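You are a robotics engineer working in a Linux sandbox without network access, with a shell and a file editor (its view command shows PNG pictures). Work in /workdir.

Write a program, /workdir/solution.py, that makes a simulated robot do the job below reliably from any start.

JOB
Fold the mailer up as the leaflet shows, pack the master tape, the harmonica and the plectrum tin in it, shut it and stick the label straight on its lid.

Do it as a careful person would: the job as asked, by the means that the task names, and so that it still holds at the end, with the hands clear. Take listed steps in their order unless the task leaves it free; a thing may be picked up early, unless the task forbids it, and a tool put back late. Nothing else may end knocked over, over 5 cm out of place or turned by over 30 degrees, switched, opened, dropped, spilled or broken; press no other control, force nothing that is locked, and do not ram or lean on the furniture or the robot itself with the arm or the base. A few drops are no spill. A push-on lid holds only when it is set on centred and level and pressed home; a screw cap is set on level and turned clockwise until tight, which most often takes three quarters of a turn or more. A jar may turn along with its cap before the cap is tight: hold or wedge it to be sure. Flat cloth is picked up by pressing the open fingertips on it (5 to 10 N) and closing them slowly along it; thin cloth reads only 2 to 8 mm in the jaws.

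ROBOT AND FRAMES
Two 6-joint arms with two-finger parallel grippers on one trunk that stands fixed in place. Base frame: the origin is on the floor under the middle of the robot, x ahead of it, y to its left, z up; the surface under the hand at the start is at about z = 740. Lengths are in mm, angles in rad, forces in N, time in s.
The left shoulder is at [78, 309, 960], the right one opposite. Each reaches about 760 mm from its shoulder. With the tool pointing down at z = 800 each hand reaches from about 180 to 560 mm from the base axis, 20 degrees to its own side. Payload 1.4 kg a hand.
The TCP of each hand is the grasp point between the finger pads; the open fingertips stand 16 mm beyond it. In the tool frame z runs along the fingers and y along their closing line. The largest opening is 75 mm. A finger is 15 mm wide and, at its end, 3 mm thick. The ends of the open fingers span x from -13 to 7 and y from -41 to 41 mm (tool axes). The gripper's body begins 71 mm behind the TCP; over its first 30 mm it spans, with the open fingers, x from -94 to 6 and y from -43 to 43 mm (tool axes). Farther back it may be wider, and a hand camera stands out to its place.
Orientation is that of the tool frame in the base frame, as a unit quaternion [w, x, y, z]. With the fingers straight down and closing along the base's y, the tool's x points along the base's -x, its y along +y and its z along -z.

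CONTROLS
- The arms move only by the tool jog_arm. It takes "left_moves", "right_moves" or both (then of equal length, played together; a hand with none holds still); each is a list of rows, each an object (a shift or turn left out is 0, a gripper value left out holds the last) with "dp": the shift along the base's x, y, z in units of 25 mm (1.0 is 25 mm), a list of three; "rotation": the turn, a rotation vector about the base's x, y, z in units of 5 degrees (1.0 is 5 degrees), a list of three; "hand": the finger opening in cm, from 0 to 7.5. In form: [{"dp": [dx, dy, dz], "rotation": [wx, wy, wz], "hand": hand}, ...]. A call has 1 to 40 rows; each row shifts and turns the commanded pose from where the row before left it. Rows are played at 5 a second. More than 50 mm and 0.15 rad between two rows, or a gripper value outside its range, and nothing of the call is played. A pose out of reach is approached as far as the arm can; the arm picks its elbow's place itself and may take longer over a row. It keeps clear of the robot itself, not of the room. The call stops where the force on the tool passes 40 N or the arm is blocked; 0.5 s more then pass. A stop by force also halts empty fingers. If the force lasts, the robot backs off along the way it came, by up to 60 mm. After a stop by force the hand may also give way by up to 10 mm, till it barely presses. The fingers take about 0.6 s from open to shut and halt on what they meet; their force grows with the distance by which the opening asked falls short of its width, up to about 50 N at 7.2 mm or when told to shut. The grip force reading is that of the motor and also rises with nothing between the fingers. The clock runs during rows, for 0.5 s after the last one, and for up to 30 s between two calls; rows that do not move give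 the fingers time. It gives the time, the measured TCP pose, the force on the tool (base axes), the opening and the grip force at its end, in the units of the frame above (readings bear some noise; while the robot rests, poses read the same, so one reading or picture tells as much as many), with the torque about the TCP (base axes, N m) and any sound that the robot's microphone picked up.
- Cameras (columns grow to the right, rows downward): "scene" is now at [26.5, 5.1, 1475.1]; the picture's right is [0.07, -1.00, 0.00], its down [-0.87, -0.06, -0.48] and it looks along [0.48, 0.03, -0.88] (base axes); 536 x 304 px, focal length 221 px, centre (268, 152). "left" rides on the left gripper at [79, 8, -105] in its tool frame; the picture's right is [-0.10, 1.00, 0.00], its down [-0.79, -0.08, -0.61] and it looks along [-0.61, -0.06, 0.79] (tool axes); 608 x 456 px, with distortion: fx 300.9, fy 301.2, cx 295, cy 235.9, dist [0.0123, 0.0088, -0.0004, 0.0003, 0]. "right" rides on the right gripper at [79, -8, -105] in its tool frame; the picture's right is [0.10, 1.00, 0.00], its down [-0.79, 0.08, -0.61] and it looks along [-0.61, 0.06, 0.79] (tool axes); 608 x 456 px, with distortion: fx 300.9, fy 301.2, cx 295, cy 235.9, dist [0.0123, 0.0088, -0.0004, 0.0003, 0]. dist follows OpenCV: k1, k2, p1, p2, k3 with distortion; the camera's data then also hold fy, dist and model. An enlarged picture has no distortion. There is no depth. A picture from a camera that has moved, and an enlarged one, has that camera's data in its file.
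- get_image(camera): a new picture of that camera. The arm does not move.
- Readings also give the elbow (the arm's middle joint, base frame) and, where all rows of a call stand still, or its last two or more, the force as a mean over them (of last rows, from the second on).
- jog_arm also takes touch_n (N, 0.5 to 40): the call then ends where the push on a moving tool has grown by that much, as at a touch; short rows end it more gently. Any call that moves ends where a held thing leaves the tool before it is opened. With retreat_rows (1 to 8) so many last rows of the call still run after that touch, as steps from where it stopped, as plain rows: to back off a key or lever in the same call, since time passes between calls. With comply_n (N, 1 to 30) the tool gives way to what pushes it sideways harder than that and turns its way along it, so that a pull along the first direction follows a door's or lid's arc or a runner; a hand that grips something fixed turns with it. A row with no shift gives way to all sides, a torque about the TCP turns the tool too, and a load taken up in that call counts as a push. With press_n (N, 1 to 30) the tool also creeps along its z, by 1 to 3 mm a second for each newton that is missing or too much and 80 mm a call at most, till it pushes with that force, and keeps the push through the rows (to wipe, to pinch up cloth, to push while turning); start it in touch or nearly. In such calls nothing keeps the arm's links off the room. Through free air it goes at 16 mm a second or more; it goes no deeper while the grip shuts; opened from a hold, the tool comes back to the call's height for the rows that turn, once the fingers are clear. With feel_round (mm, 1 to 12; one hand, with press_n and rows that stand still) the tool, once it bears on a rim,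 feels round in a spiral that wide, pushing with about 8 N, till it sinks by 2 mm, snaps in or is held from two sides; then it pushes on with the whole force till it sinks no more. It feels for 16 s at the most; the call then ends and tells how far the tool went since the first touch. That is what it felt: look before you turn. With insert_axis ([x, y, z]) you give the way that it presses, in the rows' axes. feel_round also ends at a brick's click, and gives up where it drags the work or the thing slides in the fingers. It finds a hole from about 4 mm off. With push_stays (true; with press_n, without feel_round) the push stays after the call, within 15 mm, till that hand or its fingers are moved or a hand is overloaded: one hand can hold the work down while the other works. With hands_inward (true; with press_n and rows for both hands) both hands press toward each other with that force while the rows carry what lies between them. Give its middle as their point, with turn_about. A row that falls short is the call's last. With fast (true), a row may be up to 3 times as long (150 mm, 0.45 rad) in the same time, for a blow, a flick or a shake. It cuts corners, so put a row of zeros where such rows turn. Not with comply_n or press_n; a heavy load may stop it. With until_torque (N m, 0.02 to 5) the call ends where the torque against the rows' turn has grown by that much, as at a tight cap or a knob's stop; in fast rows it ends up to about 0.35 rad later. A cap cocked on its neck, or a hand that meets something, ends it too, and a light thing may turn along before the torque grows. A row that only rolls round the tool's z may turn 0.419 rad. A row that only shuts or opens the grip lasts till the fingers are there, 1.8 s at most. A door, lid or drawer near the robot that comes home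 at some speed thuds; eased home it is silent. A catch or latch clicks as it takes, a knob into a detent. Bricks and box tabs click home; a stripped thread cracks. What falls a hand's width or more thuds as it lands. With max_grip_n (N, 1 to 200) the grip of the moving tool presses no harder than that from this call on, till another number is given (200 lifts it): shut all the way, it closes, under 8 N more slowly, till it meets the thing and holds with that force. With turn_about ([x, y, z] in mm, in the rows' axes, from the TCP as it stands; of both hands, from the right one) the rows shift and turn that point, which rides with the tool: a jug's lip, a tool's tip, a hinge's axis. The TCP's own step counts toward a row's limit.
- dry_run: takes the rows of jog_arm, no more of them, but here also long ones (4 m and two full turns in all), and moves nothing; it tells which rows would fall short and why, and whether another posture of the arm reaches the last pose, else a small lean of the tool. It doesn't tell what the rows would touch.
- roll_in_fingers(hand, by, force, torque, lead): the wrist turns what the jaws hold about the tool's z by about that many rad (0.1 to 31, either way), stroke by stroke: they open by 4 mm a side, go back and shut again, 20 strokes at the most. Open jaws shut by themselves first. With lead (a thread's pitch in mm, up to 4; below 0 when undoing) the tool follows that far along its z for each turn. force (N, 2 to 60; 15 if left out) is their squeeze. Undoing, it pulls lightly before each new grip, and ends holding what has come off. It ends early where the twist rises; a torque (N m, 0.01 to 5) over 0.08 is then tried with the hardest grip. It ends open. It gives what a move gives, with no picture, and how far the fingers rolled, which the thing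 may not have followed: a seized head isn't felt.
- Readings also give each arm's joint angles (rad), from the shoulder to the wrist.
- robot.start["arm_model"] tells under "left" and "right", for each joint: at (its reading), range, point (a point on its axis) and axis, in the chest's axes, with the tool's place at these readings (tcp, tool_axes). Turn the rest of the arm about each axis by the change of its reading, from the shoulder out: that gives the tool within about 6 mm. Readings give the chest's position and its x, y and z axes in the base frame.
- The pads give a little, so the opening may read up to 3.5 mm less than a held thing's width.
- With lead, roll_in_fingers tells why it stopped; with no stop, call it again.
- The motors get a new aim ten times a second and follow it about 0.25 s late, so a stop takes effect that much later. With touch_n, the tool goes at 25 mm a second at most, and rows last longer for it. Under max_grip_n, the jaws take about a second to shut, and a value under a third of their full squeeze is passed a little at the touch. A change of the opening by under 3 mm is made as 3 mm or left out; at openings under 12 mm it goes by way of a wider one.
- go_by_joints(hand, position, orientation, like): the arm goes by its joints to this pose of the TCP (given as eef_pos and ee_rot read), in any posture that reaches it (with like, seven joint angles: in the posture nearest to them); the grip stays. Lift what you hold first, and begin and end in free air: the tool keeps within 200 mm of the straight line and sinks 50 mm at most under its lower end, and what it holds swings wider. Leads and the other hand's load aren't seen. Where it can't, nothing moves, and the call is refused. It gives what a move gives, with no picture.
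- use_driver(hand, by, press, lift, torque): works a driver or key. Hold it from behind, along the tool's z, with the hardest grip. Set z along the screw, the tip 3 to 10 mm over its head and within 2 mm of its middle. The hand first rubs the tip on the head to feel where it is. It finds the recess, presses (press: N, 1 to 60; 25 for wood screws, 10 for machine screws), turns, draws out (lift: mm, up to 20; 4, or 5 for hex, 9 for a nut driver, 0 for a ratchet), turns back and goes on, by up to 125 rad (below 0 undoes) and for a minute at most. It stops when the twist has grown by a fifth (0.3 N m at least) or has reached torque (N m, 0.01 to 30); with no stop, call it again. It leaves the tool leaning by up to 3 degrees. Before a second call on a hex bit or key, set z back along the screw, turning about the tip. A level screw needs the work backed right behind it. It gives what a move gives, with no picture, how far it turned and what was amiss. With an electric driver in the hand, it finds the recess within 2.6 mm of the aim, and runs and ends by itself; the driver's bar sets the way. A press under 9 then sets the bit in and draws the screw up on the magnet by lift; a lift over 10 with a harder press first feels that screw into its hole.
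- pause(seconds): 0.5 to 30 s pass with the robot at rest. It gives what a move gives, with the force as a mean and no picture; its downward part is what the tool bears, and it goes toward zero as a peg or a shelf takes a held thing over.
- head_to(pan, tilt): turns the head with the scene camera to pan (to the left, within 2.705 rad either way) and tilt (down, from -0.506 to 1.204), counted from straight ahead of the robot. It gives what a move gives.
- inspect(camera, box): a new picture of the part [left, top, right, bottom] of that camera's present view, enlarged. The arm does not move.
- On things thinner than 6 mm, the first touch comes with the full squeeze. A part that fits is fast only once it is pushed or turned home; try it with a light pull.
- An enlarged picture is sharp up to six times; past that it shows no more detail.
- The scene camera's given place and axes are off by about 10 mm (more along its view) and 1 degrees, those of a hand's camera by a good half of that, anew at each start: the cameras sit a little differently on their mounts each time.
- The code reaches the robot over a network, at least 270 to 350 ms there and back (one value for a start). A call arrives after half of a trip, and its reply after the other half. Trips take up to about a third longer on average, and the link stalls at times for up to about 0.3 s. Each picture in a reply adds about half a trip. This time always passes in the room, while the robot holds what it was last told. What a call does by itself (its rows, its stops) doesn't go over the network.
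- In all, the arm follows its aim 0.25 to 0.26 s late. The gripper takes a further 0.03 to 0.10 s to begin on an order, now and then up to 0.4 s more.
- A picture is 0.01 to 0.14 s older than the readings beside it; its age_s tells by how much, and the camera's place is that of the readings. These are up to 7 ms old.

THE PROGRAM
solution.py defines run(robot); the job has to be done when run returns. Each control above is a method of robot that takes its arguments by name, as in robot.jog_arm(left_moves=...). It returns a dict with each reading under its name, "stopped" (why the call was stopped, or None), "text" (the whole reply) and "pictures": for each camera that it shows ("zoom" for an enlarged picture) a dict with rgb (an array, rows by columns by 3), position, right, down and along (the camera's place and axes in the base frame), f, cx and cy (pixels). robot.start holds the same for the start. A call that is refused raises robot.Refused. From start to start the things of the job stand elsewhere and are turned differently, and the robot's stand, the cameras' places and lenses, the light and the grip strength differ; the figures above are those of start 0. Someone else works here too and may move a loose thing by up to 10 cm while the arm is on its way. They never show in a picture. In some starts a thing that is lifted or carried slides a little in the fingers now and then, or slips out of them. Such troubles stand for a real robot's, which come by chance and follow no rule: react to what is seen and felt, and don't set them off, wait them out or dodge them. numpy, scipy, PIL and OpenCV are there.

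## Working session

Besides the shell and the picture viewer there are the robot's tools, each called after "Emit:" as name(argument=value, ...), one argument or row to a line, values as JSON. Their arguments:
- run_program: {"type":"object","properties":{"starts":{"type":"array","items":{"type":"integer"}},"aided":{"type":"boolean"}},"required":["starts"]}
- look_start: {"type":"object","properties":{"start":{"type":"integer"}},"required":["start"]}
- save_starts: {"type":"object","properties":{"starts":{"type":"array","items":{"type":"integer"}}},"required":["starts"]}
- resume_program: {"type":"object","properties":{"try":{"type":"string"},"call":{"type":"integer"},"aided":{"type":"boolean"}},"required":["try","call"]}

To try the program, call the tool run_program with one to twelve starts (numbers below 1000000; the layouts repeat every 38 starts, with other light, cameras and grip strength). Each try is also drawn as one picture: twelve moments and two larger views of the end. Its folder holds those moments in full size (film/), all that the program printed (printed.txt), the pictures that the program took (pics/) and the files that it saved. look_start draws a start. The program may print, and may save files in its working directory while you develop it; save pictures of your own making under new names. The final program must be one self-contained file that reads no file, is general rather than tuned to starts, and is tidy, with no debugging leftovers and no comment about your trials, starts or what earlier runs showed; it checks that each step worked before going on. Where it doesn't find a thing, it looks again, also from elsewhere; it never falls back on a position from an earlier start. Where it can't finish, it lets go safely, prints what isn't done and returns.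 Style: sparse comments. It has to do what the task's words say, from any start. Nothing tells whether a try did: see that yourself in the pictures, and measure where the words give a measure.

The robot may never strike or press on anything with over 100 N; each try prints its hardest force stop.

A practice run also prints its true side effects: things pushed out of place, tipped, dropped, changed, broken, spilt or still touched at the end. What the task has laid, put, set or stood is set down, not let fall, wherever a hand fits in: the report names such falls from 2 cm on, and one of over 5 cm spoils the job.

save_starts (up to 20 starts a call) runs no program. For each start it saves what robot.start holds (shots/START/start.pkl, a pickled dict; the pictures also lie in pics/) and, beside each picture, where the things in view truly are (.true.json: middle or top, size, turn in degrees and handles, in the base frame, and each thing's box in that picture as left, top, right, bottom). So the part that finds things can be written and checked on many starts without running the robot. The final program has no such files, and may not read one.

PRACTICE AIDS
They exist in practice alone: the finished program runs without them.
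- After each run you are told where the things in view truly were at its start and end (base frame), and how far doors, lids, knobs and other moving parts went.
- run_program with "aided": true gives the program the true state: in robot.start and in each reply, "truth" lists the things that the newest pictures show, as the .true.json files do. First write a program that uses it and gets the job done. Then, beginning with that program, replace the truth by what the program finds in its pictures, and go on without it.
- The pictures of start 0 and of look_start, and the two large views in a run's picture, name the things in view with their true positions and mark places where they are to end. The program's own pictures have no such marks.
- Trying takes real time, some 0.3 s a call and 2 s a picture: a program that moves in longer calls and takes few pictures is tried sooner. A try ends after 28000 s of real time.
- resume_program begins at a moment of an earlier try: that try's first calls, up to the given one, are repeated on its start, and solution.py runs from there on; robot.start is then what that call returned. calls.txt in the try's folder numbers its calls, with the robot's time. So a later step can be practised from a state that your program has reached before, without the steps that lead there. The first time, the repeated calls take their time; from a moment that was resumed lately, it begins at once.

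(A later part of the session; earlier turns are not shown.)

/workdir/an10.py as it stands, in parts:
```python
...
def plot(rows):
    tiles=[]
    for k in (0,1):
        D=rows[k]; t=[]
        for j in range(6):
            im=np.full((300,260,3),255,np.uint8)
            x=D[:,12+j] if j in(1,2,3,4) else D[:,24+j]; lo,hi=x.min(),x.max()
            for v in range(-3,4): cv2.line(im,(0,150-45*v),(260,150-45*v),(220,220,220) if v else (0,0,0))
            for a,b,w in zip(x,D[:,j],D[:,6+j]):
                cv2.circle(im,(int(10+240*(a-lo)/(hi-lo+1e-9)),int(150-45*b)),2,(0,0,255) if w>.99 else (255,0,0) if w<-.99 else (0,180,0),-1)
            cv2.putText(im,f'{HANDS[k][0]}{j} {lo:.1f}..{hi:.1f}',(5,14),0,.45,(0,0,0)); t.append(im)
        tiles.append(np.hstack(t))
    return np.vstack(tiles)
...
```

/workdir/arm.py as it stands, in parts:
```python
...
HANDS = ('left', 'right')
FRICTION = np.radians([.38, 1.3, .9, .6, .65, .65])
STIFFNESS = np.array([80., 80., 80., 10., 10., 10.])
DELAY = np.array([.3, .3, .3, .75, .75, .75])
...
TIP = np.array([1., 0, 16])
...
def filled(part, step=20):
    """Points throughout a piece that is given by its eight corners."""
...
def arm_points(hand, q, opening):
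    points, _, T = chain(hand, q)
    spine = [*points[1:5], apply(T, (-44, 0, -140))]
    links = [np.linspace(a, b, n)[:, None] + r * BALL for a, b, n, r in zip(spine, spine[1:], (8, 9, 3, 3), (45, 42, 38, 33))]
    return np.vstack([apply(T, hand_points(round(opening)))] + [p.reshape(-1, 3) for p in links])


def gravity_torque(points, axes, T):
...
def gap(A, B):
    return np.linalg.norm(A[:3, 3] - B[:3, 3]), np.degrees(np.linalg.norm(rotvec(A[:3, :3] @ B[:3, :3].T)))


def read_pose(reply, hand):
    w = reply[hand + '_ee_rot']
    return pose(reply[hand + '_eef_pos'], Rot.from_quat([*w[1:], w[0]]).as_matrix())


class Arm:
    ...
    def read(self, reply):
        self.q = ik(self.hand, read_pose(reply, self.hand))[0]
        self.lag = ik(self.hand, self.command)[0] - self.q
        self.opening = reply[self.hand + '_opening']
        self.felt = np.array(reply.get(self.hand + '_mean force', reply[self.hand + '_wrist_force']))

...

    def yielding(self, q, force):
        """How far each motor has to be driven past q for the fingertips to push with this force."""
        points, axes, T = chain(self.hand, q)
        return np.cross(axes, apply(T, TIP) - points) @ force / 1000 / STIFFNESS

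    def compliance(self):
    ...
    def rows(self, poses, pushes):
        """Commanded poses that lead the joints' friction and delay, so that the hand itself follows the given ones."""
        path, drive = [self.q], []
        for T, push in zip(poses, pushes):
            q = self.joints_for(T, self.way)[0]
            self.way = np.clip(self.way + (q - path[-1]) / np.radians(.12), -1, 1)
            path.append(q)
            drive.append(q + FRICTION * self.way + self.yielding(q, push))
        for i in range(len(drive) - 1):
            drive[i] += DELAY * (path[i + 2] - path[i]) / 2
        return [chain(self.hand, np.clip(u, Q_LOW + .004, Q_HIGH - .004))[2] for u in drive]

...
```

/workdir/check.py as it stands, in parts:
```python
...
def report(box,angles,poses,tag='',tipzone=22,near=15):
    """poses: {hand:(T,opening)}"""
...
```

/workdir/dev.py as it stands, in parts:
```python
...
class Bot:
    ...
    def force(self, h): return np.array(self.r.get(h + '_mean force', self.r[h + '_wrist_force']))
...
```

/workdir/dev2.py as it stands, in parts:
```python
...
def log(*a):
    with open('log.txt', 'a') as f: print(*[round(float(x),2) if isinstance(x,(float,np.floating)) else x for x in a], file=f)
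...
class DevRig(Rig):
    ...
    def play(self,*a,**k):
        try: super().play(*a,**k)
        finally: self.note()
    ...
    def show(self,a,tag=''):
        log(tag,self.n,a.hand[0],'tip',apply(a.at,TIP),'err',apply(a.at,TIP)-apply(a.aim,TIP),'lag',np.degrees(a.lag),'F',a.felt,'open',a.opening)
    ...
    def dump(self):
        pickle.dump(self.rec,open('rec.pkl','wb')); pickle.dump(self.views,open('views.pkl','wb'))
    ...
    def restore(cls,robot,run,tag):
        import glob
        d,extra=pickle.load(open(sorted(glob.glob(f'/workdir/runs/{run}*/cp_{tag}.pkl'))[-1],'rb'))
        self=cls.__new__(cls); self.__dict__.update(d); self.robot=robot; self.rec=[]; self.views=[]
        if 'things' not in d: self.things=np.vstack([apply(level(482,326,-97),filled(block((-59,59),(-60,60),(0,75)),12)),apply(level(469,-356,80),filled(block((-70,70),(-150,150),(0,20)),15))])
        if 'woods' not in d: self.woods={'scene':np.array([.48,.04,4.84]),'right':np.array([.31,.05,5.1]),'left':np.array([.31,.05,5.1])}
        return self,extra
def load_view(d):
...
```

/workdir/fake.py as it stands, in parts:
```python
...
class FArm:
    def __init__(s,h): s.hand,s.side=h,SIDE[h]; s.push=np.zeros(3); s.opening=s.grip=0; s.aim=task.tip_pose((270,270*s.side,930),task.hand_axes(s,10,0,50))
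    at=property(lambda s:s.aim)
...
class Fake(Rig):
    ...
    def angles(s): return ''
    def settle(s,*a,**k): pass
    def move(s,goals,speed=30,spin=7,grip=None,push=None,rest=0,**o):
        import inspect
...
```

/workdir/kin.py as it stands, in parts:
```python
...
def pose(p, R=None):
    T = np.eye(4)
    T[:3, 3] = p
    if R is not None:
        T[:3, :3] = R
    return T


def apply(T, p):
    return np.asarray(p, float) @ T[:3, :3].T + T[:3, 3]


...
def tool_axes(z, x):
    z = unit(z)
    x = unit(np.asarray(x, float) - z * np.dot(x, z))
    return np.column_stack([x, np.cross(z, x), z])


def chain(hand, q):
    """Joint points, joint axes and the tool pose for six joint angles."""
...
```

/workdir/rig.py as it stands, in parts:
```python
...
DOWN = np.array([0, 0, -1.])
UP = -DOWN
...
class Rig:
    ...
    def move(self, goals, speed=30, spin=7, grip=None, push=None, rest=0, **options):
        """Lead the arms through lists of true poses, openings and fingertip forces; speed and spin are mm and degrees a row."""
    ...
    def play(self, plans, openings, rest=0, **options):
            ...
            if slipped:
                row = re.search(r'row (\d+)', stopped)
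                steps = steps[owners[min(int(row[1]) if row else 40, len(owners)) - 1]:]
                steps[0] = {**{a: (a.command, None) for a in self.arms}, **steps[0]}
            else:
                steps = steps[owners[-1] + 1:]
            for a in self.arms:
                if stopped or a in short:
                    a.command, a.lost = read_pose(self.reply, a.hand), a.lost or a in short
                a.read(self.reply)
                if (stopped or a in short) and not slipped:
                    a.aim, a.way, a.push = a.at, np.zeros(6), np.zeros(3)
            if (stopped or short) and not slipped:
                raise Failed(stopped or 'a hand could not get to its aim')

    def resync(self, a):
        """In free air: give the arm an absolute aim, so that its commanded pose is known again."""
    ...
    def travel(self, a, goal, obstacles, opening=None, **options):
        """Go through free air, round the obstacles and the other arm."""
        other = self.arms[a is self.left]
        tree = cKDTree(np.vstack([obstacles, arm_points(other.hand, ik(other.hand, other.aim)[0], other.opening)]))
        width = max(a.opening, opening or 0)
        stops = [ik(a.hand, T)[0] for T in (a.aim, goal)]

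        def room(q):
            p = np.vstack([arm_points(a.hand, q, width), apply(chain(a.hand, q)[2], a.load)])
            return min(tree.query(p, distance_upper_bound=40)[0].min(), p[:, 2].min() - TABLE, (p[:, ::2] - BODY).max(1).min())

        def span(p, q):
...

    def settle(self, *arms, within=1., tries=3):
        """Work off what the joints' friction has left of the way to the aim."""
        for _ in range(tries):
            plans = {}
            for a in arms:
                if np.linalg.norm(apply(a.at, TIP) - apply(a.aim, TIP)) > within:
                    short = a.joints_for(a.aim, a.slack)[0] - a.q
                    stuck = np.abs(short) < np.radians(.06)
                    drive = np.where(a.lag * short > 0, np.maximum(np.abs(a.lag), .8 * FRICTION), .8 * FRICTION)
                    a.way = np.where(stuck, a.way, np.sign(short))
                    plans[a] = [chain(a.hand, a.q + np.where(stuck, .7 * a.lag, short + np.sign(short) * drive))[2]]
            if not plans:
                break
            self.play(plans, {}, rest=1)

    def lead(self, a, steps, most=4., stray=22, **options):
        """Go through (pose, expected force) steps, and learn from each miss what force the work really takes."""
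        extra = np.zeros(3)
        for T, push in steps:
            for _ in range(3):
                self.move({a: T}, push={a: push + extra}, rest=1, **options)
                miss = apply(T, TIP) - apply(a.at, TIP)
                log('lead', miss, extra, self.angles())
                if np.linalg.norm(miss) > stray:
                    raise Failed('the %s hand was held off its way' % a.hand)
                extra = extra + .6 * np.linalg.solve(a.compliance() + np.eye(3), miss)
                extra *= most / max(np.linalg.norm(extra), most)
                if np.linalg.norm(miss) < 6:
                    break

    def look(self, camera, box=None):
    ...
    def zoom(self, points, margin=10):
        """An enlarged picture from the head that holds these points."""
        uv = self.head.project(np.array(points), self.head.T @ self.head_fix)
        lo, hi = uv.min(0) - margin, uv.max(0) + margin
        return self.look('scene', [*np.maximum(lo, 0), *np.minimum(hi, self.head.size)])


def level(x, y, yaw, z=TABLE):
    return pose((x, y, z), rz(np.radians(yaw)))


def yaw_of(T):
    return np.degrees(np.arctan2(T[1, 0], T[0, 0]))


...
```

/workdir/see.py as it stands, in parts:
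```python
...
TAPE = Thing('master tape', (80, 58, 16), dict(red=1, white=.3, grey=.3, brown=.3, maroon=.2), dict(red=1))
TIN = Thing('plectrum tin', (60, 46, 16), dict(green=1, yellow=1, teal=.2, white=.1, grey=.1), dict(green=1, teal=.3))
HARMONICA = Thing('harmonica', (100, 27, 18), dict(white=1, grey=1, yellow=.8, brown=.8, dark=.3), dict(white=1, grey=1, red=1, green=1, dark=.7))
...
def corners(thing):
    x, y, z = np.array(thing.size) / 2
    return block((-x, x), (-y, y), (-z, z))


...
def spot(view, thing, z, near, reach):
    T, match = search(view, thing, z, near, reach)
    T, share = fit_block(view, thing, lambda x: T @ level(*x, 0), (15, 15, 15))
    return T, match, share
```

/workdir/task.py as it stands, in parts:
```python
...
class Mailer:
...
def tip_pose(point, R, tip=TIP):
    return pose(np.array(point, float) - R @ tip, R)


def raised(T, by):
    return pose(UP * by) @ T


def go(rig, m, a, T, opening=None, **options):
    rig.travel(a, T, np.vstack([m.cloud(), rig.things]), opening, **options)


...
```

View /workdir/view/a.png

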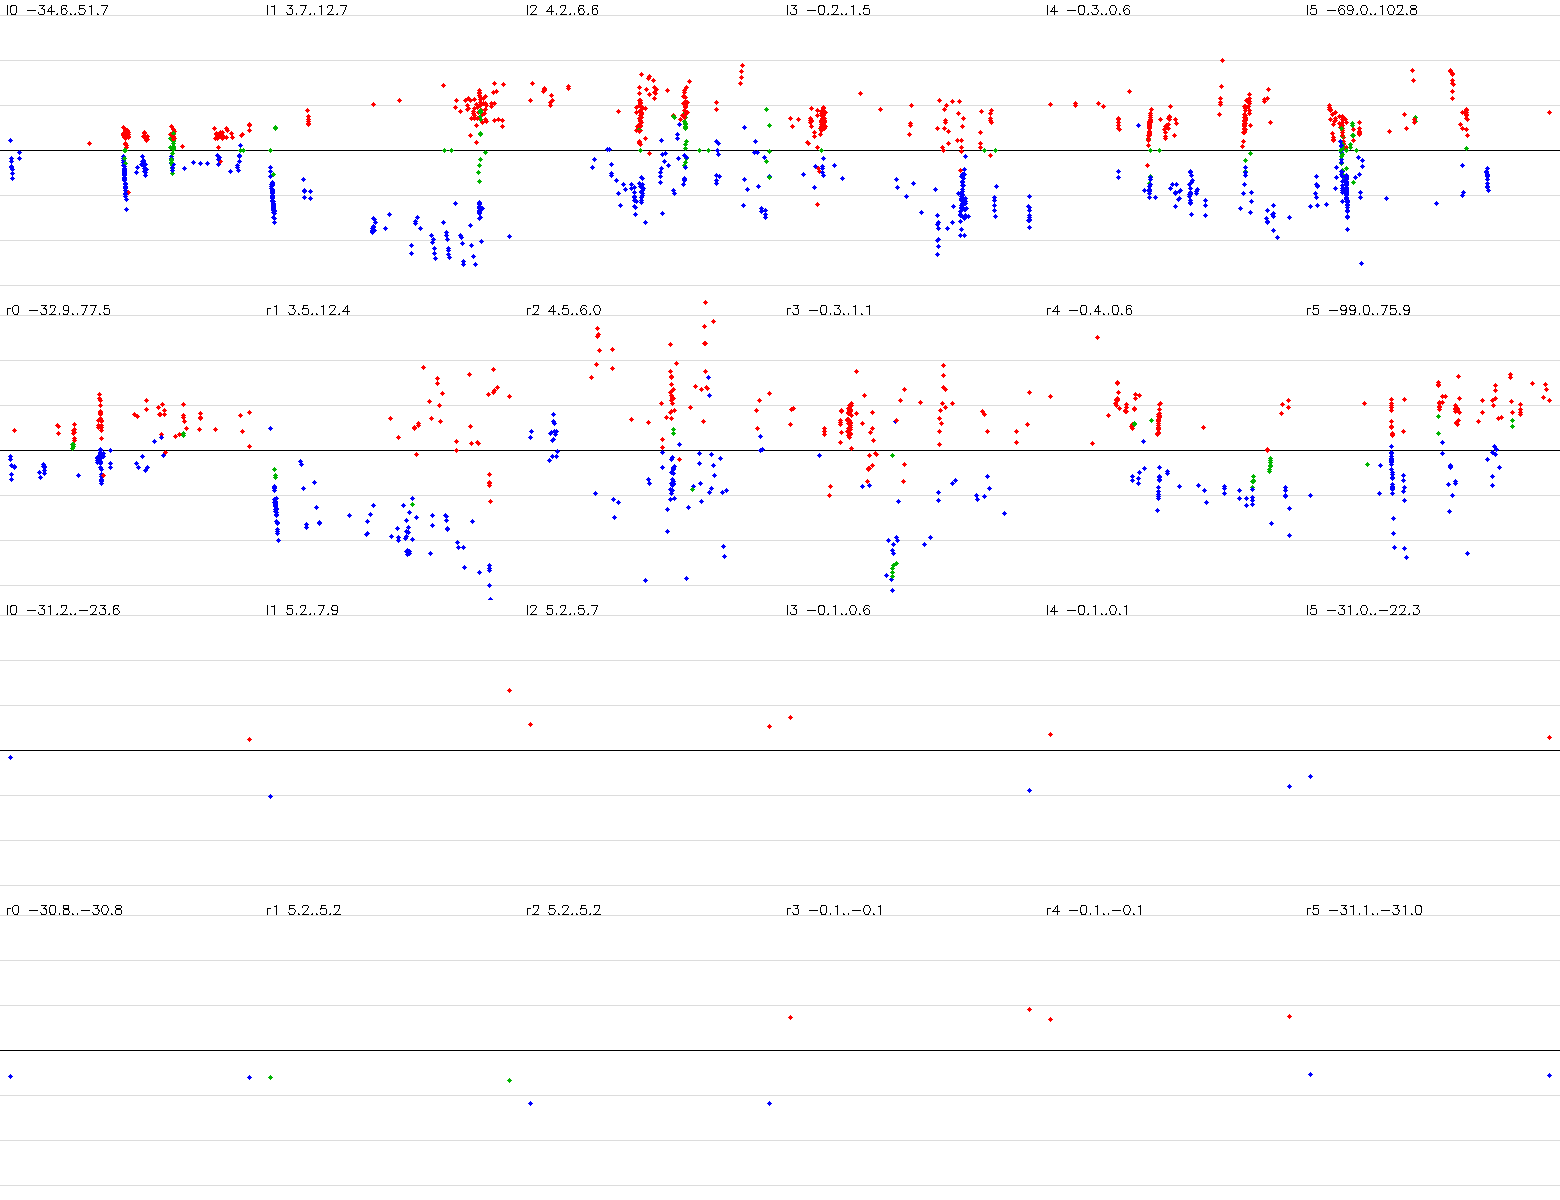

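```bash
cd /workdir; cat > solution.py <<'E'
import sys
sys.path.insert(0,'/workdir')
from dev2 import *
def run(robot):
    g=DevRig(robot); L,R=g.arms; rng=np.random.default_rng(1); out=[]
    def cmd(qs,n,rest):
        plans={}
        for a,q in zip(g.arms,qs):
            q0=ik(a.hand,a.command)[0]; plans[a]=[chain(a.hand,q0+(q-q0)*t)[2] for t in np.linspace(0,1,n+1)[1:]]
        g.play(plans,{},rest=rest)
    try:
        for i in range(16):
            while True:
                r,h=rng.uniform(200,560),rng.uniform(-12,12)
                Rm=rot(UP,h)@rot((0,1,0),rng.uniform(-45,10))@rot((1,0,0),rng.uniform(-45,20))@rot(UP,rng.uniform(-80,80))@tool_axes(DOWN,(-1,0,0))
                T=pose((60+r*np.cos(np.radians(h)),300+r*np.sin(np.radians(h)),rng.uniform(900,940)),Rm)
                q,mg=ik('left',T)
                if mg>.2 and arm_points('left',q,75)[:,2].min()>885 and arm_points('left',q,75)[:,0].max()<640: break
            s=rng.choice([-1,1],6); d=np.radians(3)*s
            q0=ik('left',L.command)[0]
            cmd([q-d]*2,int(np.degrees(np.abs(q-d-q0).max())/7)+2,0)
            for tag,qq,n,rest in (('slow',q,4,1),('wait',q,1,4),('step',q+d/10,1,1),('step',q+d/5,1,1),('fast',q+d,1,1),('back',q,4,1)):
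                cmd([qq]*2,n,rest)
                out.append((i,tag,s,[(a.q,a.lag,a.felt) for a in g.arms]))
    except Failed as e: log(e)
    finally: pickle.dump(out,open('fr.pkl','wb'))
E
```

```text
(no output)
```

Emit:
run_program(
  starts=[21,3,8],
  aided=true,
)

```text
start 21: the program ran to its end; ended at 207 s after 112 calls; force stops 0; side effects: none; picture: runs/058_start21/film.png
truly, at the start (base frame, mm): mailer middle [402.0, -11.0, 741.0], turned -102.0 degrees; master tape middle [550.0, -368.0, 752.0], turned 83.0 degrees; mailer inside top [406.0, -12.0, 743.0], turned -102.0 degrees; harmonica middle [455.0, -352.0, 753.0], turned 76.0 degrees; plectrum tin middle [369.0, -336.0, 752.0], turned 86.0 degrees; label middle [439.0, 334.0, 815.0], turned -97.0 degrees; label feeder middle [476.0, 329.0, 777.0], turned -97.0 degrees; mailer left inner wall middle [443.0, 181.0, 741.0], turned to 0.0 degrees (shut 90.0, open 0.0); purple post tray middle [463.0, -353.0, 746.0], turned 80.0 degrees; mailer left wall top middle [435.0, 144.0, 741.0], turned to 0.0 degrees (shut 90.0, open 0.0); mailer left front ear middle [335.0, 111.0, 741.0], turned to -0.0 degrees (shut 90.0, open 0.0); mailer left outer wall middle [427.0, 106.0, 741.0], turned to -0.0 degrees (shut 90.0, open 0.0); mailer right inner wall middle [362.0, -203.0, 741.0], turned to 0.0 degrees (shut 90.0, open 0.0); mailer front wall middle [313.0, 8.0, 741.0], turned to 0.0 degrees (shut 90.0, open 0.0); mailer left back ear middle [513.0, 74.0, 741.0], turned to 0.0 degrees (shut 90.0, open 0.0)
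truly, at the end (base frame, mm): mailer middle [402.0, -11.0, 741.0], turned -102.0 degrees; master tape middle [550.0, -368.0, 752.0], turned 83.0 degrees; mailer inside top [406.0, -12.0, 743.0], turned -102.0 degrees; harmonica middle [455.0, -352.0, 753.0], turned 76.0 degrees; plectrum tin middle [369.0, -336.0, 752.0], turned 86.0 degrees; label middle [439.0, 334.0, 815.0], turned -97.0 degrees; label feeder middle [476.0, 329.0, 777.0], turned -97.0 degrees; purple post tray middle [463.0, -353.0, 746.0], turned 80.0 degrees; mailer right inner wall middle [362.0, -203.0, 741.0], turned to 0.0 degrees (shut 90.0, open 0.0); mailer left inner wall middle [443.0, 181.0, 741.0], turned to 0.0 degrees (shut 90.0, open 0.0); mailer right wall top middle [370.0, -165.0, 741.0], turned to 0.0 degrees (shut 90.0, open 0.0); mailer left wall top middle [435.0, 144.0, 741.0], turned to 0.0 degrees (shut 90.0, open 0.0); mailer right outer wall middle [378.0, -127.0, 741.0], turned to -0.0 degrees (shut 90.0, open 0.0); mailer right back ear middle [470.0, -132.0, 741.0], turned to 0.0 degrees (shut 90.0, open 0.0); mailer left outer wall middle [427.0, 106.0, 741.0], turned to -0.0 degrees (shut 90.0, open 0.0); mailer left front ear middle [335.0, 111.0, 741.0], turned to -0.0 degrees (shut 90.0, open 0.0)
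truly, parts that move: mailer left inner wall turns from 90 (shut) to 0 (open) degrees: 0 at the start, 0 to 0 on the way, 0 at the end; mailer left wall top turns from 90 (shut) to 0 (open) degrees: 0 at the start, 0 to 0 on the way, 0 at the end; mailer left front ear turns from 90 (shut) to 0 (open) degrees: -0 at the start, -0 to -0 on the way, -0 at the end; mailer left outer wall turns from 90 (shut) to 0 (open) degrees: -0 at the start, -0 to -0 on the way, -0 at the end; mailer right inner wall turns from 90 (shut) to 0 (open) degrees: 0 at the start, 0 to 0 on the way, 0 at the end; mailer front wall turns from 90 (shut) to 0 (open) degrees: 0 at the start, 0 to 0 on the way, 0 at the end; mailer left back ear turns from 90 (shut) to 0 (open) degrees: 0 at the start, 0 to 0 on the way, 0 at the end; mailer right wall top turns from 90 (shut) to 0 (open) degrees: 0 at the start, 0 to 0 on the way, 0 at the end

start 3: the program ran to its end; ended at 216 s after 112 calls; force stops 0; side effects: none; picture: runs/058_start3/film.png
truly, at the start (base frame, mm): mailer middle [357.0, 145.0, 741.0], turned -119.0 degrees; master tape middle [324.0, -187.0, 752.0], turned -171.0 degrees; mailer inside top [360.0, 143.0, 743.0], turned -119.0 degrees; harmonica middle [335.0, -283.0, 753.0], turned -178.0 degrees; plectrum tin middle [344.0, -369.0, 752.0], turned -168.0 degrees; label middle [421.0, 443.0, 815.0], turned -91.0 degrees; mailer front wall middle [277.0, 190.0, 741.0], turned to 0.0 degrees (shut 90.0, open 0.0); mailer left front ear middle [330.0, 281.0, 741.0], turned to -0.0 degrees (shut 90.0, open 0.0); mailer left outer wall middle [415.0, 248.0, 741.0], turned to -0.0 degrees (shut 90.0, open 0.0); mailer left wall top middle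 [434.0, 282.0, 741.0], turned to 0.0 degrees (shut 90.0, open 0.0); mailer back wall middle [437.0, 99.0, 741.0], turned to -0.0 degrees (shut 90.0, open 0.0); mailer left back ear middle [487.0, 192.0, 741.0], turned to 0.0 degrees (shut 90.0, open 0.0); mailer right front ear middle [226.0, 98.0, 741.0], turned to -0.0 degrees (shut 90.0, open 0.0); mailer right outer wall middle [298.0, 41.0, 741.0], turned to -0.0 degrees (shut 90.0, open 0.0); mailer left inner wall middle [453.0, 315.0, 741.0], turned to 0.0 degrees (shut 90.0, open 0.0); mailer right inner wall middle [261.0, -26.0, 741.0], turned to 0.0 degrees (shut 90.0, open 0.0)
truly, at the end (base frame, mm): mailer middle [357.0, 145.0, 741.0], turned -119.0 degrees; master tape middle [324.0, -187.0, 752.0], turned -171.0 degrees; mailer inside top [360.0, 143.0, 743.0], turned -119.0 degrees; harmonica middle [335.0, -283.0, 753.0], turned -178.0 degrees; plectrum tin middle [344.0, -369.0, 752.0], turned -168.0 degrees; label middle [421.0, 443.0, 815.0], turned -91.0 degrees; label feeder middle [459.0, 442.0, 777.0], turned -91.0 degrees; mailer left inner wall middle [453.0, 315.0, 741.0], turned to 0.0 degrees (shut 90.0, open 0.0); mailer left wall top middle [434.0, 282.0, 741.0], turned to 0.0 degrees (shut 90.0, open 0.0); mailer left front ear middle [330.0, 281.0, 741.0], turned to -0.0 degrees (shut 90.0, open 0.0); purple post tray middle [334.0, -275.0, 746.0], turned -174.0 degrees; mailer left outer wall middle [415.0, 248.0, 741.0], turned to -0.0 degrees (shut 90.0, open 0.0); mailer left back ear middle [487.0, 192.0, 741.0], turned to 0.0 degrees (shut 90.0, open 0.0); mailer front wall middle [277.0, 190.0, 741.0], turned to 0.0 degrees (shut 90.0, open 0.0); mailer back wall middle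 [437.0, 99.0, 741.0], turned to -0.0 degrees (shut 90.0, open 0.0); mailer left lid wing middle [564.0, 141.0, 741.0], turned to 0.0 degrees (shut 90.0, open 0.0)
truly, parts that move: mailer front wall turns from 90 (shut) to 0 (open) degrees: 0 at the start, 0 to 0 on the way, 0 at the end; mailer left front ear turns from 90 (shut) to 0 (open) degrees: -0 at the start, -0 to -0 on the way, -0 at the end; mailer left outer wall turns from 90 (shut) to 0 (open) degrees: -0 at the start, -0 to -0 on the way, -0 at the end; mailer left wall top turns from 90 (shut) to 0 (open) degrees: 0 at the start, 0 to 0 on the way, 0 at the end; mailer back wall turns from 90 (shut) to 0 (open) degrees: -0 at the start, -0 to -0 on the way, -0 at the end; mailer left back ear turns from 90 (shut) to 0 (open) degrees: 0 at the start, 0 to 0 on the way, 0 at the end; mailer right front ear turns from 90 (shut) to 0 (open) degrees: -0 at the start, -0 to -0 on the way, -0 at the end; mailer right outer wall turns from 90 (shut) to 0 (open) degrees: -0 at the start, -0 to -0 on the way, -0 at the end

start 8: the program ran to its end; ended at 213 s after 112 calls; force stops 0; side effects: none; picture: runs/058_start8/film.png
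truly, at the start (base frame, mm): mailer middle [535.0, -99.0, 741.0], turned 33.0 degrees; master tape middle [584.0, -497.0, 752.0], turned 52.0 degrees; mailer inside top [532.0, -96.0, 743.0], turned 33.0 degrees; harmonica middle [512.0, -434.0, 753.0], turned 45.0 degrees; plectrum tin middle [447.0, -376.0, 752.0], turned 55.0 degrees; label middle [527.0, 312.0, 815.0], turned -125.0 degrees; mailer left lid wing middle [353.0, 1.0, 741.0], turned to 0.0 degrees (shut 90.0, open 0.0); mailer left back ear middle [397.0, -80.0, 741.0], turned to 0.0 degrees (shut 90.0, open 0.0); mailer tuck flap middle [389.0, 127.0, 741.0], turned to -0.0 degrees (shut 90.0, open 0.0); mailer lid middle [436.0, 54.0, 741.0], turned to -0.0 degrees (shut 90.0, open 0.0); mailer back wall middle [485.0, -22.0, 741.0], turned to -0.0 degrees (shut 90.0, open 0.0); mailer left wall top middle [402.0, -185.0, 741.0], turned to 0.0 degrees (shut 90.0, open 0.0); mailer left inner wall middle [370.0, -205.0, 741.0], turned to 0.0 degrees (shut 90.0, open 0.0); mailer left outer wall middle [434.0, -164.0, 741.0], turned to -0.0 degrees (shut 90.0, open 0.0); mailer right lid wing middle [519.0, 107.0, 741.0], turned to 0.0 degrees (shut 90.0, open 0.0); mailer right back ear middle [574.0, 34.0, 741.0], turned to 0.0 degrees (shut 90.0, open 0.0)
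truly, at the end (base frame, mm): mailer middle [535.0, -99.0, 741.0], turned 33.0 degrees; master tape middle [584.0, -497.0, 752.0], turned 52.0 degrees; mailer inside top [532.0, -96.0, 743.0], turned 33.0 degrees; harmonica middle [512.0, -434.0, 753.0], turned 45.0 degrees; plectrum tin middle [447.0, -376.0, 752.0], turned 55.0 degrees; label middle [527.0, 312.0, 815.0], turned -125.0 degrees; label feeder middle [559.0, 290.0, 777.0], turned -125.0 degrees; mailer left inner wall middle [370.0, -205.0, 741.0], turned to 0.0 degrees (shut 90.0, open 0.0); mailer left front ear middle [495.0, -232.0, 741.0], turned to -0.0 degrees (shut 90.0, open 0.0); purple post tray middle [518.0, -439.0, 746.0], turned 49.0 degrees; mailer left wall top middle [402.0, -185.0, 741.0], turned to 0.0 degrees (shut 90.0, open 0.0); mailer left outer wall middle [434.0, -164.0, 741.0], turned to -0.0 degrees (shut 90.0, open 0.0); mailer tuck flap middle [389.0, 127.0, 741.0], turned to -0.0 degrees (shut 90.0, open 0.0); mailer front wall middle [584.0, -176.0, 741.0], turned to 0.0 degrees (shut 90.0, open 0.0); mailer left back ear middle [397.0, -80.0, 741.0], turned to 0.0 degrees (shut 90.0, open 0.0); mailer right lid wing middle [519.0, 107.0, 741.0], turned to 0.0 degrees (shut 90.0, open 0.0)
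truly, parts that move: mailer left lid wing turns from 90 (shut) to 0 (open) degrees: 0 at the start, 0 to 0 on the way, 0 at the end; mailer left back ear turns from 90 (shut) to 0 (open) degrees: 0 at the start, 0 to 0 on the way, 0 at the end; mailer tuck flap turns from 90 (shut) to 0 (open) degrees: -0 at the start, -0 to -0 on the way, -0 at the end; mailer lid turns from 90 (shut) to 0 (open) degrees: -0 at the start, -0 to -0 on the way, -0 at the end; mailer back wall turns from 90 (shut) to 0 (open) degrees: -0 at the start, -0 to -0 on the way, -0 at the end; mailer left wall top turns from 90 (shut) to 0 (open) degrees: 0 at the start, 0 to 0 on the way, 0 at the end; mailer left inner wall turns from 90 (shut) to 0 (open) degrees: 0 at the start, 0 to 0 on the way, 0 at the end; mailer left outer wall turns from 90 (shut) to 0 (open) degrees: -0 at the start, -0 to -0 on the way, -0 at the end
```

```bash
cd /workdir; cat > an11.py <<'E'
from dev2 import *
import glob
tiles=[]
for f in sorted(glob.glob('runs/*/fr.pkl')):
    D=pickle.load(open(f,'rb')); print(f,len(D))
    for k in (0,1):
        t=[]
        for j in range(6):
            im=np.full((220,260,3),255,np.uint8)
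            for v in range(-3,4): cv2.line(im,(0,110-35*v),(260,110-35*v),(220,220,220) if v else (0,0,0))
            X=np.array([gravity_torque(*chain(HANDS[k],d[3][k][0]))[j] if j in(1,2,3,4) else d[3][k][0][j] for d in D]); lo,hi=X.min(),X.max()
            for x,d in zip(X,D):
                col={'slow':(0,0,255),'wait':(0,150,255),'step':(0,180,0),'fast':(200,0,200),'back':(255,0,0)}[d[1]]
                cv2.circle(im,(int(10+240*(x-lo)/(hi-lo+1e-9)),int(110-35*np.degrees(d[3][k][1][j]))),2,col,-1)
            cv2.putText(im,f'{HANDS[k][0]}{j} {lo:.1f}..{hi:.1f}',(5,14),0,.45,(0,0,0)); t.append(im)
        tiles.append(np.hstack(t))
cv2.imwrite('view/a.png',np.vstack(tiles))
E
python3 an11.py
```

```text
runs/058_start21/fr.pkl 96
runs/058_start3/fr.pkl 96
runs/058_start8/fr.pkl 96
```

View /workdir/view/a.png

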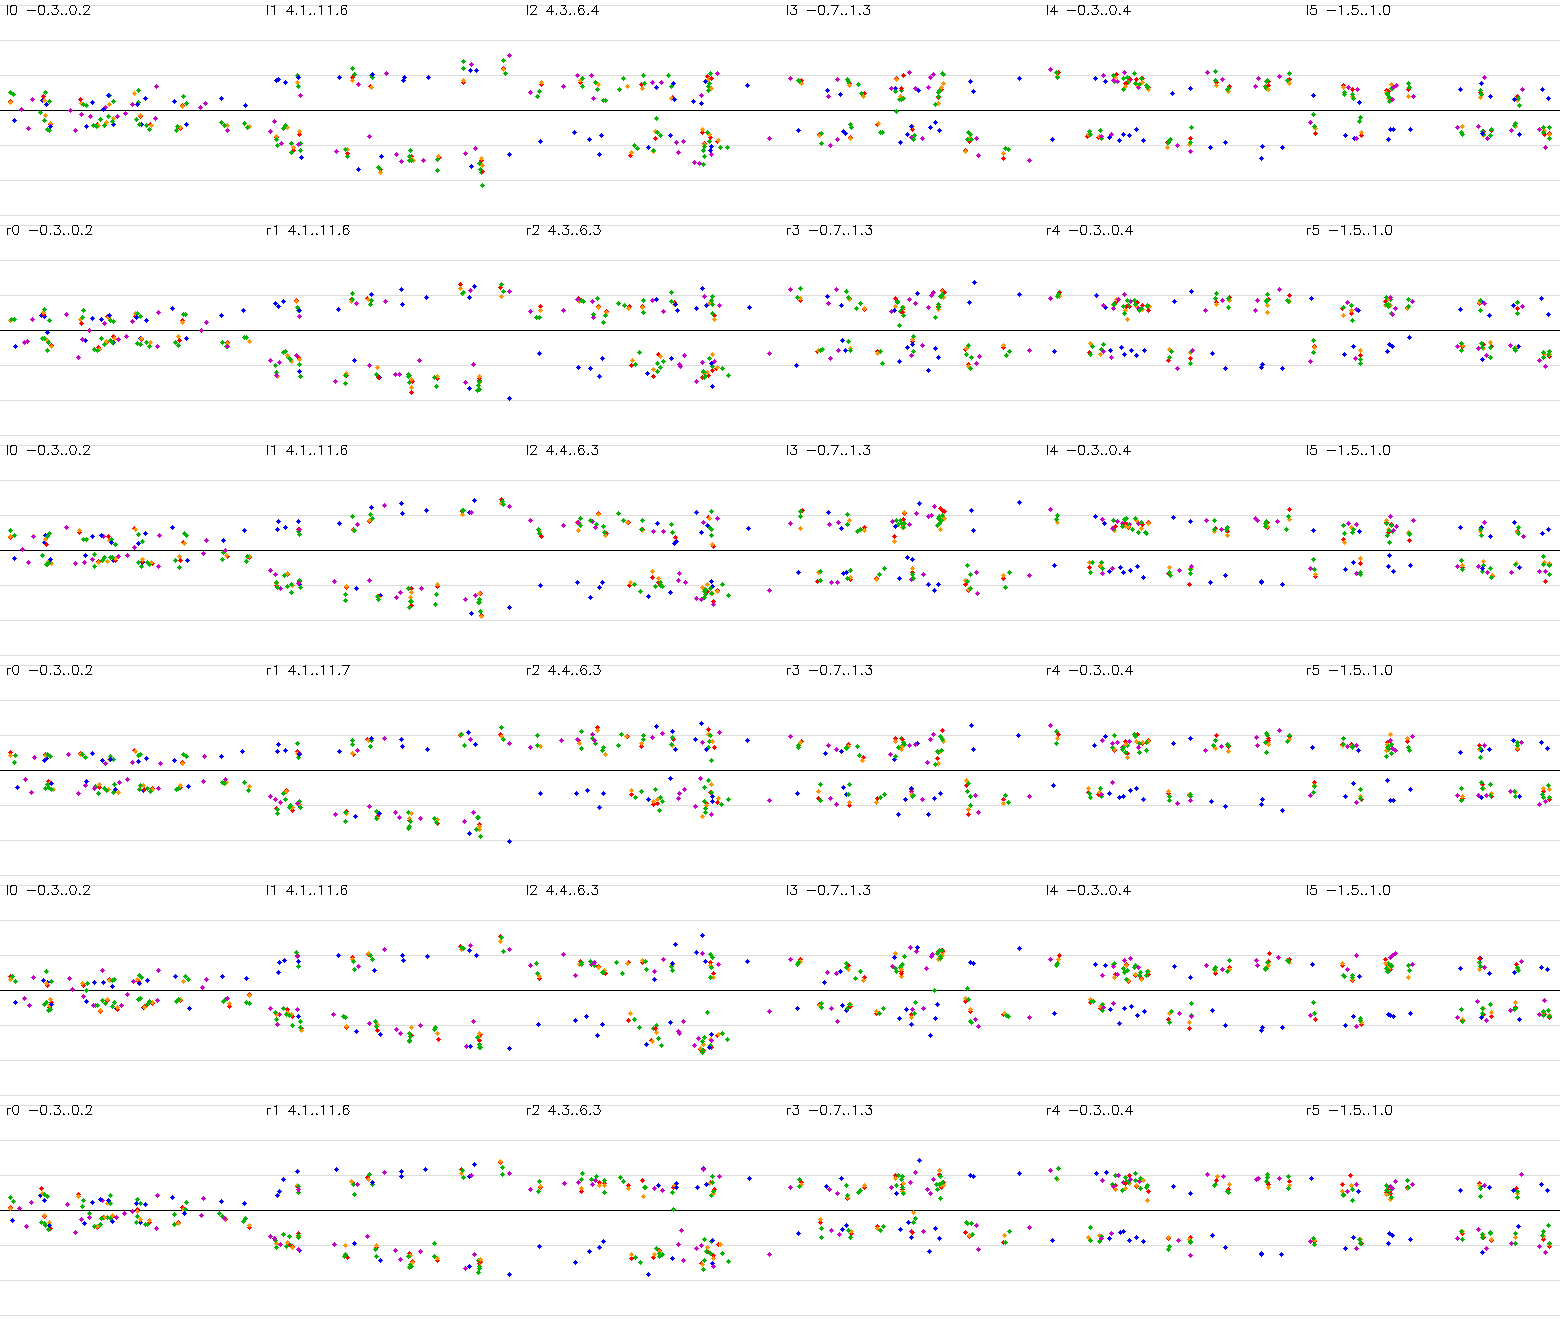

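```bash
cd /workdir; cat > an12.py <<'E'
from dev2 import *
import glob
np.set_printoptions(precision=2)
allA={j:[] for j in range(6)}
for f in sorted(glob.glob('runs/*/fr.pkl')):
    D=pickle.load(open(f,'rb'))
    for k in (0,1):
        out=[]
        for j in range(6):
            S=[(d[2][j]*(-1 if d[1]=='back' else 1),gravity_torque(*chain(HANDS[k],d[3][k][0]))[j],np.degrees(d[3][k][1][j])) for d in D if d[1] in('slow','back','step')]
            w,g,y=np.array(S).T; A=np.c_[w,w*np.abs(g),g]; allA[j].append(np.c_[A,y])
            out.append(np.mean(w*y))
        print(f[5:16],k,np.array(out))
for j in range(6):
    M=np.vstack(allA[j]); x=np.linalg.solve(M[:,:3].T@M[:,:3]+1e-3*np.eye(3),M[:,:3].T@M[:,3]); print(j,x.round(3).tolist(),np.std(M[:,:3]@x-M[:,3]).round(2))
D=pickle.load(open('runs/058_start21/fr.pkl','rb'))
for d in D[:18]: print(d[0],d[1],d[2],np.degrees(d[3][1][0]),np.degrees(d[3][1][1]))
for r in pickle.load(open('runs/057_start21/rec.pkl','rb')):
    a=r['arms'][1]; print(r['n'],np.degrees(a['q']),np.degrees(r['reply']['right_joint angles'])[[0,1,3,4,5,6]],np.degrees(a['lag']),a['way'])
E
python3 an12.py
```

```text
058_start21 0 [0.35 1.17 0.79 0.67 0.82 0.53]
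058_start21 1 [0.36 1.13 0.88 0.72 0.77 0.63]
058_start3/ 0 [0.33 1.13 0.86 0.82 0.71 0.52]
058_start3/ 1 [0.45 1.08 0.82 0.71 0.78 0.65]
058_start8/ 0 [0.34 1.05 0.98 0.69 0.65 0.65]
058_start8/ 1 [0.29 1.11 0.98 0.68 0.82 0.7 ]
0 [0.353, 0.0, 0.0] 0.13
1 [0.374, 0.094, -0.023] 0.19
2 [0.343, 0.102, -0.033] 0.26
3 [0.588, 0.293, 0.053] 0.24
4 [0.653, 0.751, -0.416] 0.16
5 [0.614, -0.027, 0.362] 0.18
0 slow [ 1 -1  1 -1 -1  1] [ -8.97  -6.88 129.11  31.05  74.48 -60.73] [ 0.2  -0.91  0.75 -0.98 -0.87  0.48]
0 wait [ 1 -1  1 -1 -1  1] [ -9.06  -6.88 129.09  31.11  74.17 -60.8 ] [ 0.29 -0.91  0.77 -1.04 -0.56  0.55]
0 step [ 1 -1  1 -1 -1  1] [ -8.83  -7.26 129.22  30.86  74.08 -60.64] [ 0.36 -0.84  0.94 -1.09 -0.78  0.69]
0 step [ 1 -1  1 -1 -1  1] [ -8.72  -7.61 129.74  30.26  73.63 -59.93] [ 0.55 -0.78  0.72 -0.78 -0.62  0.28]
0 fast [ 1 -1  1 -1 -1  1] [ -5.97  -9.86 132.17  27.84  71.71 -57.83] [ 0.19 -0.94  0.69 -0.76 -1.11  0.58]
0 back [ 1 -1  1 -1 -1  1] [ -8.46  -8.6  131.49  28.72  72.8  -59.77] [-0.31  0.8  -1.63  1.36  0.8  -0.48]
1 slow [ 1 -1  1 -1 -1  1] [  4.11  25.98  89.53  76.16 107.53  39.5 ] [ 0.26 -1.79  0.89 -0.62 -0.69  0.6 ]
1 wait [ 1 -1  1 -1 -1  1] [  4.14  25.85  89.6   76.14 107.55  39.64] [ 0.22 -1.65  0.82 -0.6  -0.71  0.47]
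1 step [ 1 -1  1 -1 -1  1] [  4.22  25.38  89.87  75.84 107.1   39.93] [ 0.45 -1.49  0.85 -0.6  -0.56  0.48]
1 step [ 1 -1  1 -1 -1  1] [  4.52  24.86  90.22  75.5  106.64  39.93] [ 0.45 -1.27  0.8  -0.56 -0.4   0.78]
1 fast [ 1 -1  1 -1 -1  1] [  7.15  22.48  92.6   73.36 104.64  42.43] [ 0.22 -1.29  0.82 -0.81 -0.79  0.68]
1 back [ 1 -1  1 -1 -1  1] [  4.6   23.04  91.52  74.6  106.2   40.58] [-0.24  1.16 -1.1   0.95  0.64 -0.47]
2 slow [-1 -1  1  1  1 -1] [ 9.92 26.17 82.43 60.76 94.75 18.82] [-0.37 -1.4   0.78  0.57  0.8  -0.41]
2 wait [-1 -1  1  1  1 -1] [ 9.93 26.1  82.48 60.8  94.88 18.94] [-0.38 -1.33  0.73  0.54  0.67 -0.53]
2 step [-1 -1  1  1  1 -1] [ 9.73 26.08 82.44 61.52 95.13 18.62] [-0.48 -1.61  1.07  0.12  0.72 -0.51]
2 step [-1 -1  1  1  1 -1] [ 9.32 25.53 83.   61.42 95.31 18.18] [-0.36 -1.35  0.81  0.52  0.84 -0.38]
2 fast [-1 -1  1  1  1 -1] [ 6.56 22.63 85.68 63.82 97.54 15.95] [-0.01 -0.86  0.54  0.52  1.   -0.54]
2 back [-1 -1  1  1  1 -1] [ 9.14 23.84 84.03 62.25 96.14 17.6 ] [ 0.41  0.94 -0.82 -0.91 -0.59  0.81]
225 [-32.19  -1.84 100.86  78.62  92.32 -30.75] [-32.09  -1.78 100.9   78.61  92.42 -30.6 ] [-0.61  0.07 -0.39  0.5   0.68  0.55] [-1.  1. -1.  1.  1.  1.]
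227 [  3.6   58.41  52.79  70.72 123.66 100.88] [  3.61  58.33  53.    70.59 123.7  100.9 ] [0.54 0.32 0.38 0.32 1.16 1.36] [ 1.  1. -1.  1.  1.  1.]
230 [  0.1   59.27  61.    60.01 124.37  97.66] [  0.11  59.3   61.02  59.99 124.27  97.69] [-0.23  0.45  1.97 -1.01  0.78 -0.21] [-1.  1.  1. -1.  1. -1.]
233 [ -1.46  60.37  63.69  55.09 124.36  95.58] [ -1.49  60.39  63.48  55.29 124.39  95.63] [-0.29  0.59  1.87 -0.99  0.9  -0.07] [-1.  1.  1. -1.  1. -1.]
236 [ -1.2   60.33  63.91  55.   124.34  95.6 ] [ -1.2   60.39  63.6   55.29 124.39  95.68] [ 0.17 -1.71  2.62 -1.3   1.17  0.93] [ 1. -1.  1. -1.  1.  1.]
237 [ -1.21  60.39  64.18  54.84 124.62  95.83] [ -1.2   60.28  64.4   54.72 124.62  95.8 ] [ 0.12 -2.65  3.1  -1.44  1.17  0.93] [ 1. -1.  1. -1.  1.  1.]
238 [ -1.29  59.34  65.29  54.49 124.7   95.83] [ -1.32  59.3   65.37  54.37 124.68  95.8 ] [ 0.17 -2.56  2.47 -1.24  0.73  0.65] [ 1. -1.  1. -1.  1.  1.]
241 [ -1.09  59.05  62.63  55.42 124.7   95.9 ] [ -1.09  59.07  62.4   55.58 124.68  96.03] [ 0.37  0.16  1.13 -0.31  0.08  0.53] [ 1.   -0.18 -1.    0.69  0.26  0.94]
244 [ -1.03  59.46  62.78  55.14 124.79  95.97] [ -0.97  59.42  62.8   55.12 124.79  95.91] [ 0.28  1.37  2.63 -1.09 -0.85  0.1 ] [ 0.9   1.    1.   -1.   -0.94  0.35]
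```

```bash
cd /workdir
python3 - <<'E'
import re
s=open('arm.py').read()
s=s.replace("""FRICTION = np.radians([.38, 1.3, .9, .6, .65, .65])
""","""FRICTION = np.radians([.35, .37, .34, .59, .65, .61])
LOAD_FRICTION = np.radians([.094, .094, .1, .33, .6, .5])
SAG = np.radians([0, .023, .033, 0, 0, 0])
""")
s=s.replace('''    def yielding(self, q, force):
        """How far each motor has to be driven past q for the fingertips to push with this force."""
        points, axes, T = chain(self.hand, q)
        return np.cross(axes, apply(T, TIP) - points) @ force / 1000 / STIFFNESS
''','''    def yielding(self, q, force, way=0):
        """How far each motor has to be driven past q for the joints to move this way and the fingertips to push with this force."""
        points, axes, T = chain(self.hand, q)
        torque, weight = np.cross(axes, apply(T, TIP) - points) @ force / 1000, gravity_torque(points, axes, T)
        return torque / STIFFNESS + way * (FRICTION + LOAD_FRICTION * np.abs(torque - weight)) - SAG * weight
''')
s=s.replace("drive.append(q + FRICTION * self.way + self.yielding(q, push))","drive.append(q + self.yielding(q, push, self.way))")
open('arm.py','w').write(s)
s=open('rig.py').read()
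a=s.index("    def settle("); b=s.index("    def lead(")
s=s[:a]+'''    def grip(self, a, opening, rest=3, **options):
        self.play({a: [a.command]}, {a: [opening]}, rest, **options)
        a.grip = opening

'''+s[b:]
s=s.replace("a.command, a.lost = read_pose(self.reply, a.hand), a.lost or a in short","a.command, a.lost = read_pose(self.reply, a.hand), True")
s=s.replace('''        other = self.arms[a is self.left]
        tree''','''        if a.lost:
            self.resync(a)
        other = self.arms[a is self.left]
        tree''')
open('rig.py','w').write(s)
for f in ('task.py','lid.py'):
    s=open(f).read()
    s=re.sub(r"rig\.move\(\{\}, grip=\{(\w): (\w+)\}, rest=(\d+)",r"rig.grip(\1, \2, \3",s)
    open(f,'w').write(s)
s=open('fake.py').read()
s=s.replace("    def settle(s,*a,**k): pass\n","    def grip(s,a,o,*r,**k): s.move({},grip={a:o})\n").replace("s.push=np.zeros(3);","s.push=np.zeros(3); s.lost=False; s.load=np.zeros((0,3));")
open('fake.py','w').write(s)
s=open('dev2.py').read()
s=s.replace("        return self,extra","        for a in self.arms: a.lost=True\n        return self,extra")
open('dev2.py','w').write(s)
E
grep -n "rig.grip\|rig.move({}" task.py lid.py
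cat > pack.py <<'E'
from lid import *

CORNER = np.array([6, 0, 16.])


def grasp_of(thing):
    """The hand in the frame of a thing that it holds across its width."""
    lean = 15 if thing is HARMONICA else 33
    return tip_pose((0, 0, 1.5 - thing.size[2] / 2), ry(-np.radians(lean)) @ tool_axes(DOWN, (-1, 0, 0)), CORNER)


def facing(a, T):
    """The same block, turned so that its length points away from this arm's shoulder."""
    away = T[:3, 3] - (60, 300 * a.side, 0)
    return T if away[:2] @ T[:2, 0] > 0 else T @ level(0, 0, 180, 0)


def backed(T, by):
    return T @ pose((0, 0, -by))


def pick(rig, m, thing, T):
    R = rig.right
    T, grasp = facing(R, T), grasp_of(thing)
    for _ in range(3):
        go(rig, m, R, backed(T @ grasp, 75), 75, rest=1)
        seen, match, share = spot(rig.look('right'), thing, T[2, 3], T[:3, 3], 130)
        seen = seen @ level(0, 0, 180 * (seen[:3, 0] @ T[:3, 0] < 0), 0)
        shift, T = gap(seen, T), seen
        log('item', thing.name, T[:3, 3], yaw_of(T), match, share, shift, rig.truth.get(thing.name, {}).get('centre'))
        if shift[0] < 15:
            break
    rig.move({R: [backed(T @ grasp, 45), backed(T @ grasp, 25)]}, grip={R: min(75, thing.size[1] + 26)}, speed=15, rest=1)
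    rig.show(R, 'near item')
    rig.move({R: T @ grasp}, speed=8, rest=1)
    rig.show(R, 'at item')
    rig.grip(R, 0, 6, max_grip_n=25)
    log('grip', R.opening)
    R.load = apply(inv(grasp), filled(corners(thing)))
    rig.move({R: [raised(T @ grasp, z) for z in (12, 45)]}, speed=12, rest=1)


def put_in(rig, m, thing, height):
    R = rig.right
    place = level(0, 4, 90, 3 + height + thing.size[2] / 2)
    if thing is HARMONICA:
        place = level(0, 4, 180, 6 + height + thing.size[2] / 2) @ pose((0, 0, 0), rot((1, 0, 0), -15))

    def at(z):
        return raised(m.T @ place, z) @ grasp_of(thing)
    above = 88 - height
    go(rig, m, R, pose(-25 * m.T[:3, 1]) @ at(above + 10), rest=1)
    rig.look('right'); rig.zoom(m.points())
    rig.move({R: [at(above), at(25)]}, speed=12, rest=1)
    rig.show(R, 'over')
    rig.move({R: at(-1)}, speed=6, rest=1)
    rig.show(R, 'down'); log(rig.truth.get(thing.name))
    R.load = R.load[:0]
    rig.grip(R, thing.size[1] + 9, max_grip_n=200)
    rig.move({R: [at(20), at(above), pose(-25 * m.T[:3, 1]) @ at(above + 10)]}, speed=14)
E
cat > t5.py <<'E'
from fake import *
import pack; from pack import *
pack.log=lambda *a:0
m=Mailer(level(430,-93,-90)); g=Fake(m); L,R=g.arms; g.zoom=g.look=g.show=lambda *a:0; g.clicks=0; g.truth={}
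m.angles=dict(back=89,front=89,**{k+s:90 for k in ('outer','top','inner','fear','bear') for s in 'LR'})
h=0
for th in (TAPE,TIN,HARMONICA):
    R.opening=th.size[1]; put_in(g,m,th,h); h+=16; print(th.name,R.aim[:3,2].round(2),report(m.T,m.angles,{'right':g.states[-3][2]['right']},near=60))
E
python3 t5.py
```

```text
task.py:170:    rig.grip(R, 0, 3)
task.py:174:    rig.grip(R, 36, 2)
task.py:228:    rig.grip(a, 0, 4)
task.py:240:    rig.grip(a, 25, 2)
task.py:242:    rig.grip(a, 0, 4)
task.py:243:    rig.grip(a, 0, 2, max_grip_n=6)
lid.py:11:    rig.grip(a, 34, 2)
lid.py:24:    rig.grip(L, 0, 4)
lid.py:81:    rig.grip(a, 0, 3)
lid.py:82:    rig.move({}, push={a: DOWN * 6}, rest=1)
lid.py:87:    rig.move({}, push={a: 0 * UP}, grip={a: opening}, rest=2)
lid.py:126:    rig.move({}, push={L: DOWN * 9}, rest=15); log(rig.angles())
travel right (0, 0, 41, 1) 45 403 [50, 35]
1 put_in 54 rtuck 8 wp1; rlid 7 wp1
2 put_in 56 rlid 6 wp0
3 grip 13 rlid 6 wp0
4 put_in 60 rlid 7 wp0; rtuck 8 wp1
master tape [ 0.5 -0.  -0.8]  | r m59(j2) tab52 front:13 back:30 lid:6 tuck:42 outerL:25 topL:19 innerL:18 fearL:21 bearL:30 wingL:15 outerR:25 topR:19 innerR:18 fearR:22 bearR:30 wingR:15
travel right (0, 1) 2 0 [35, 35]
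6 put_in 54 rtuck 8 wp1; rlid 7 wp1
7 put_in 56 rlid 7 wp0
8 grip 13 rlid 7 wp0
9 put_in 60 rlid 7 wp0; rtuck 8 wp1
plectrum tin [ 0.5 -0.  -0.8]  | r m60(j2) tab68 front:22 back:34 lid:7 tuck:33 outerL:31 topL:25 innerL:24 fearL:28 bearL:42 wingL:21 outerR:31 topR:25 innerR:24 fearR:28 bearR:42 wingR:21
travel right (0, 0, 6, 1) 25 237 [35, 40]
harmonica [ 0.2  0.3 -0.9]  | r m59(j5) tab89 front:17 back:36 lid:28 tuck:43 outerL:40 topL:35 innerL:35 fearL:39 bearL:50 wingL:34 outerR:54 topR:54 innerR:55 fearR:58 wingR:53
```

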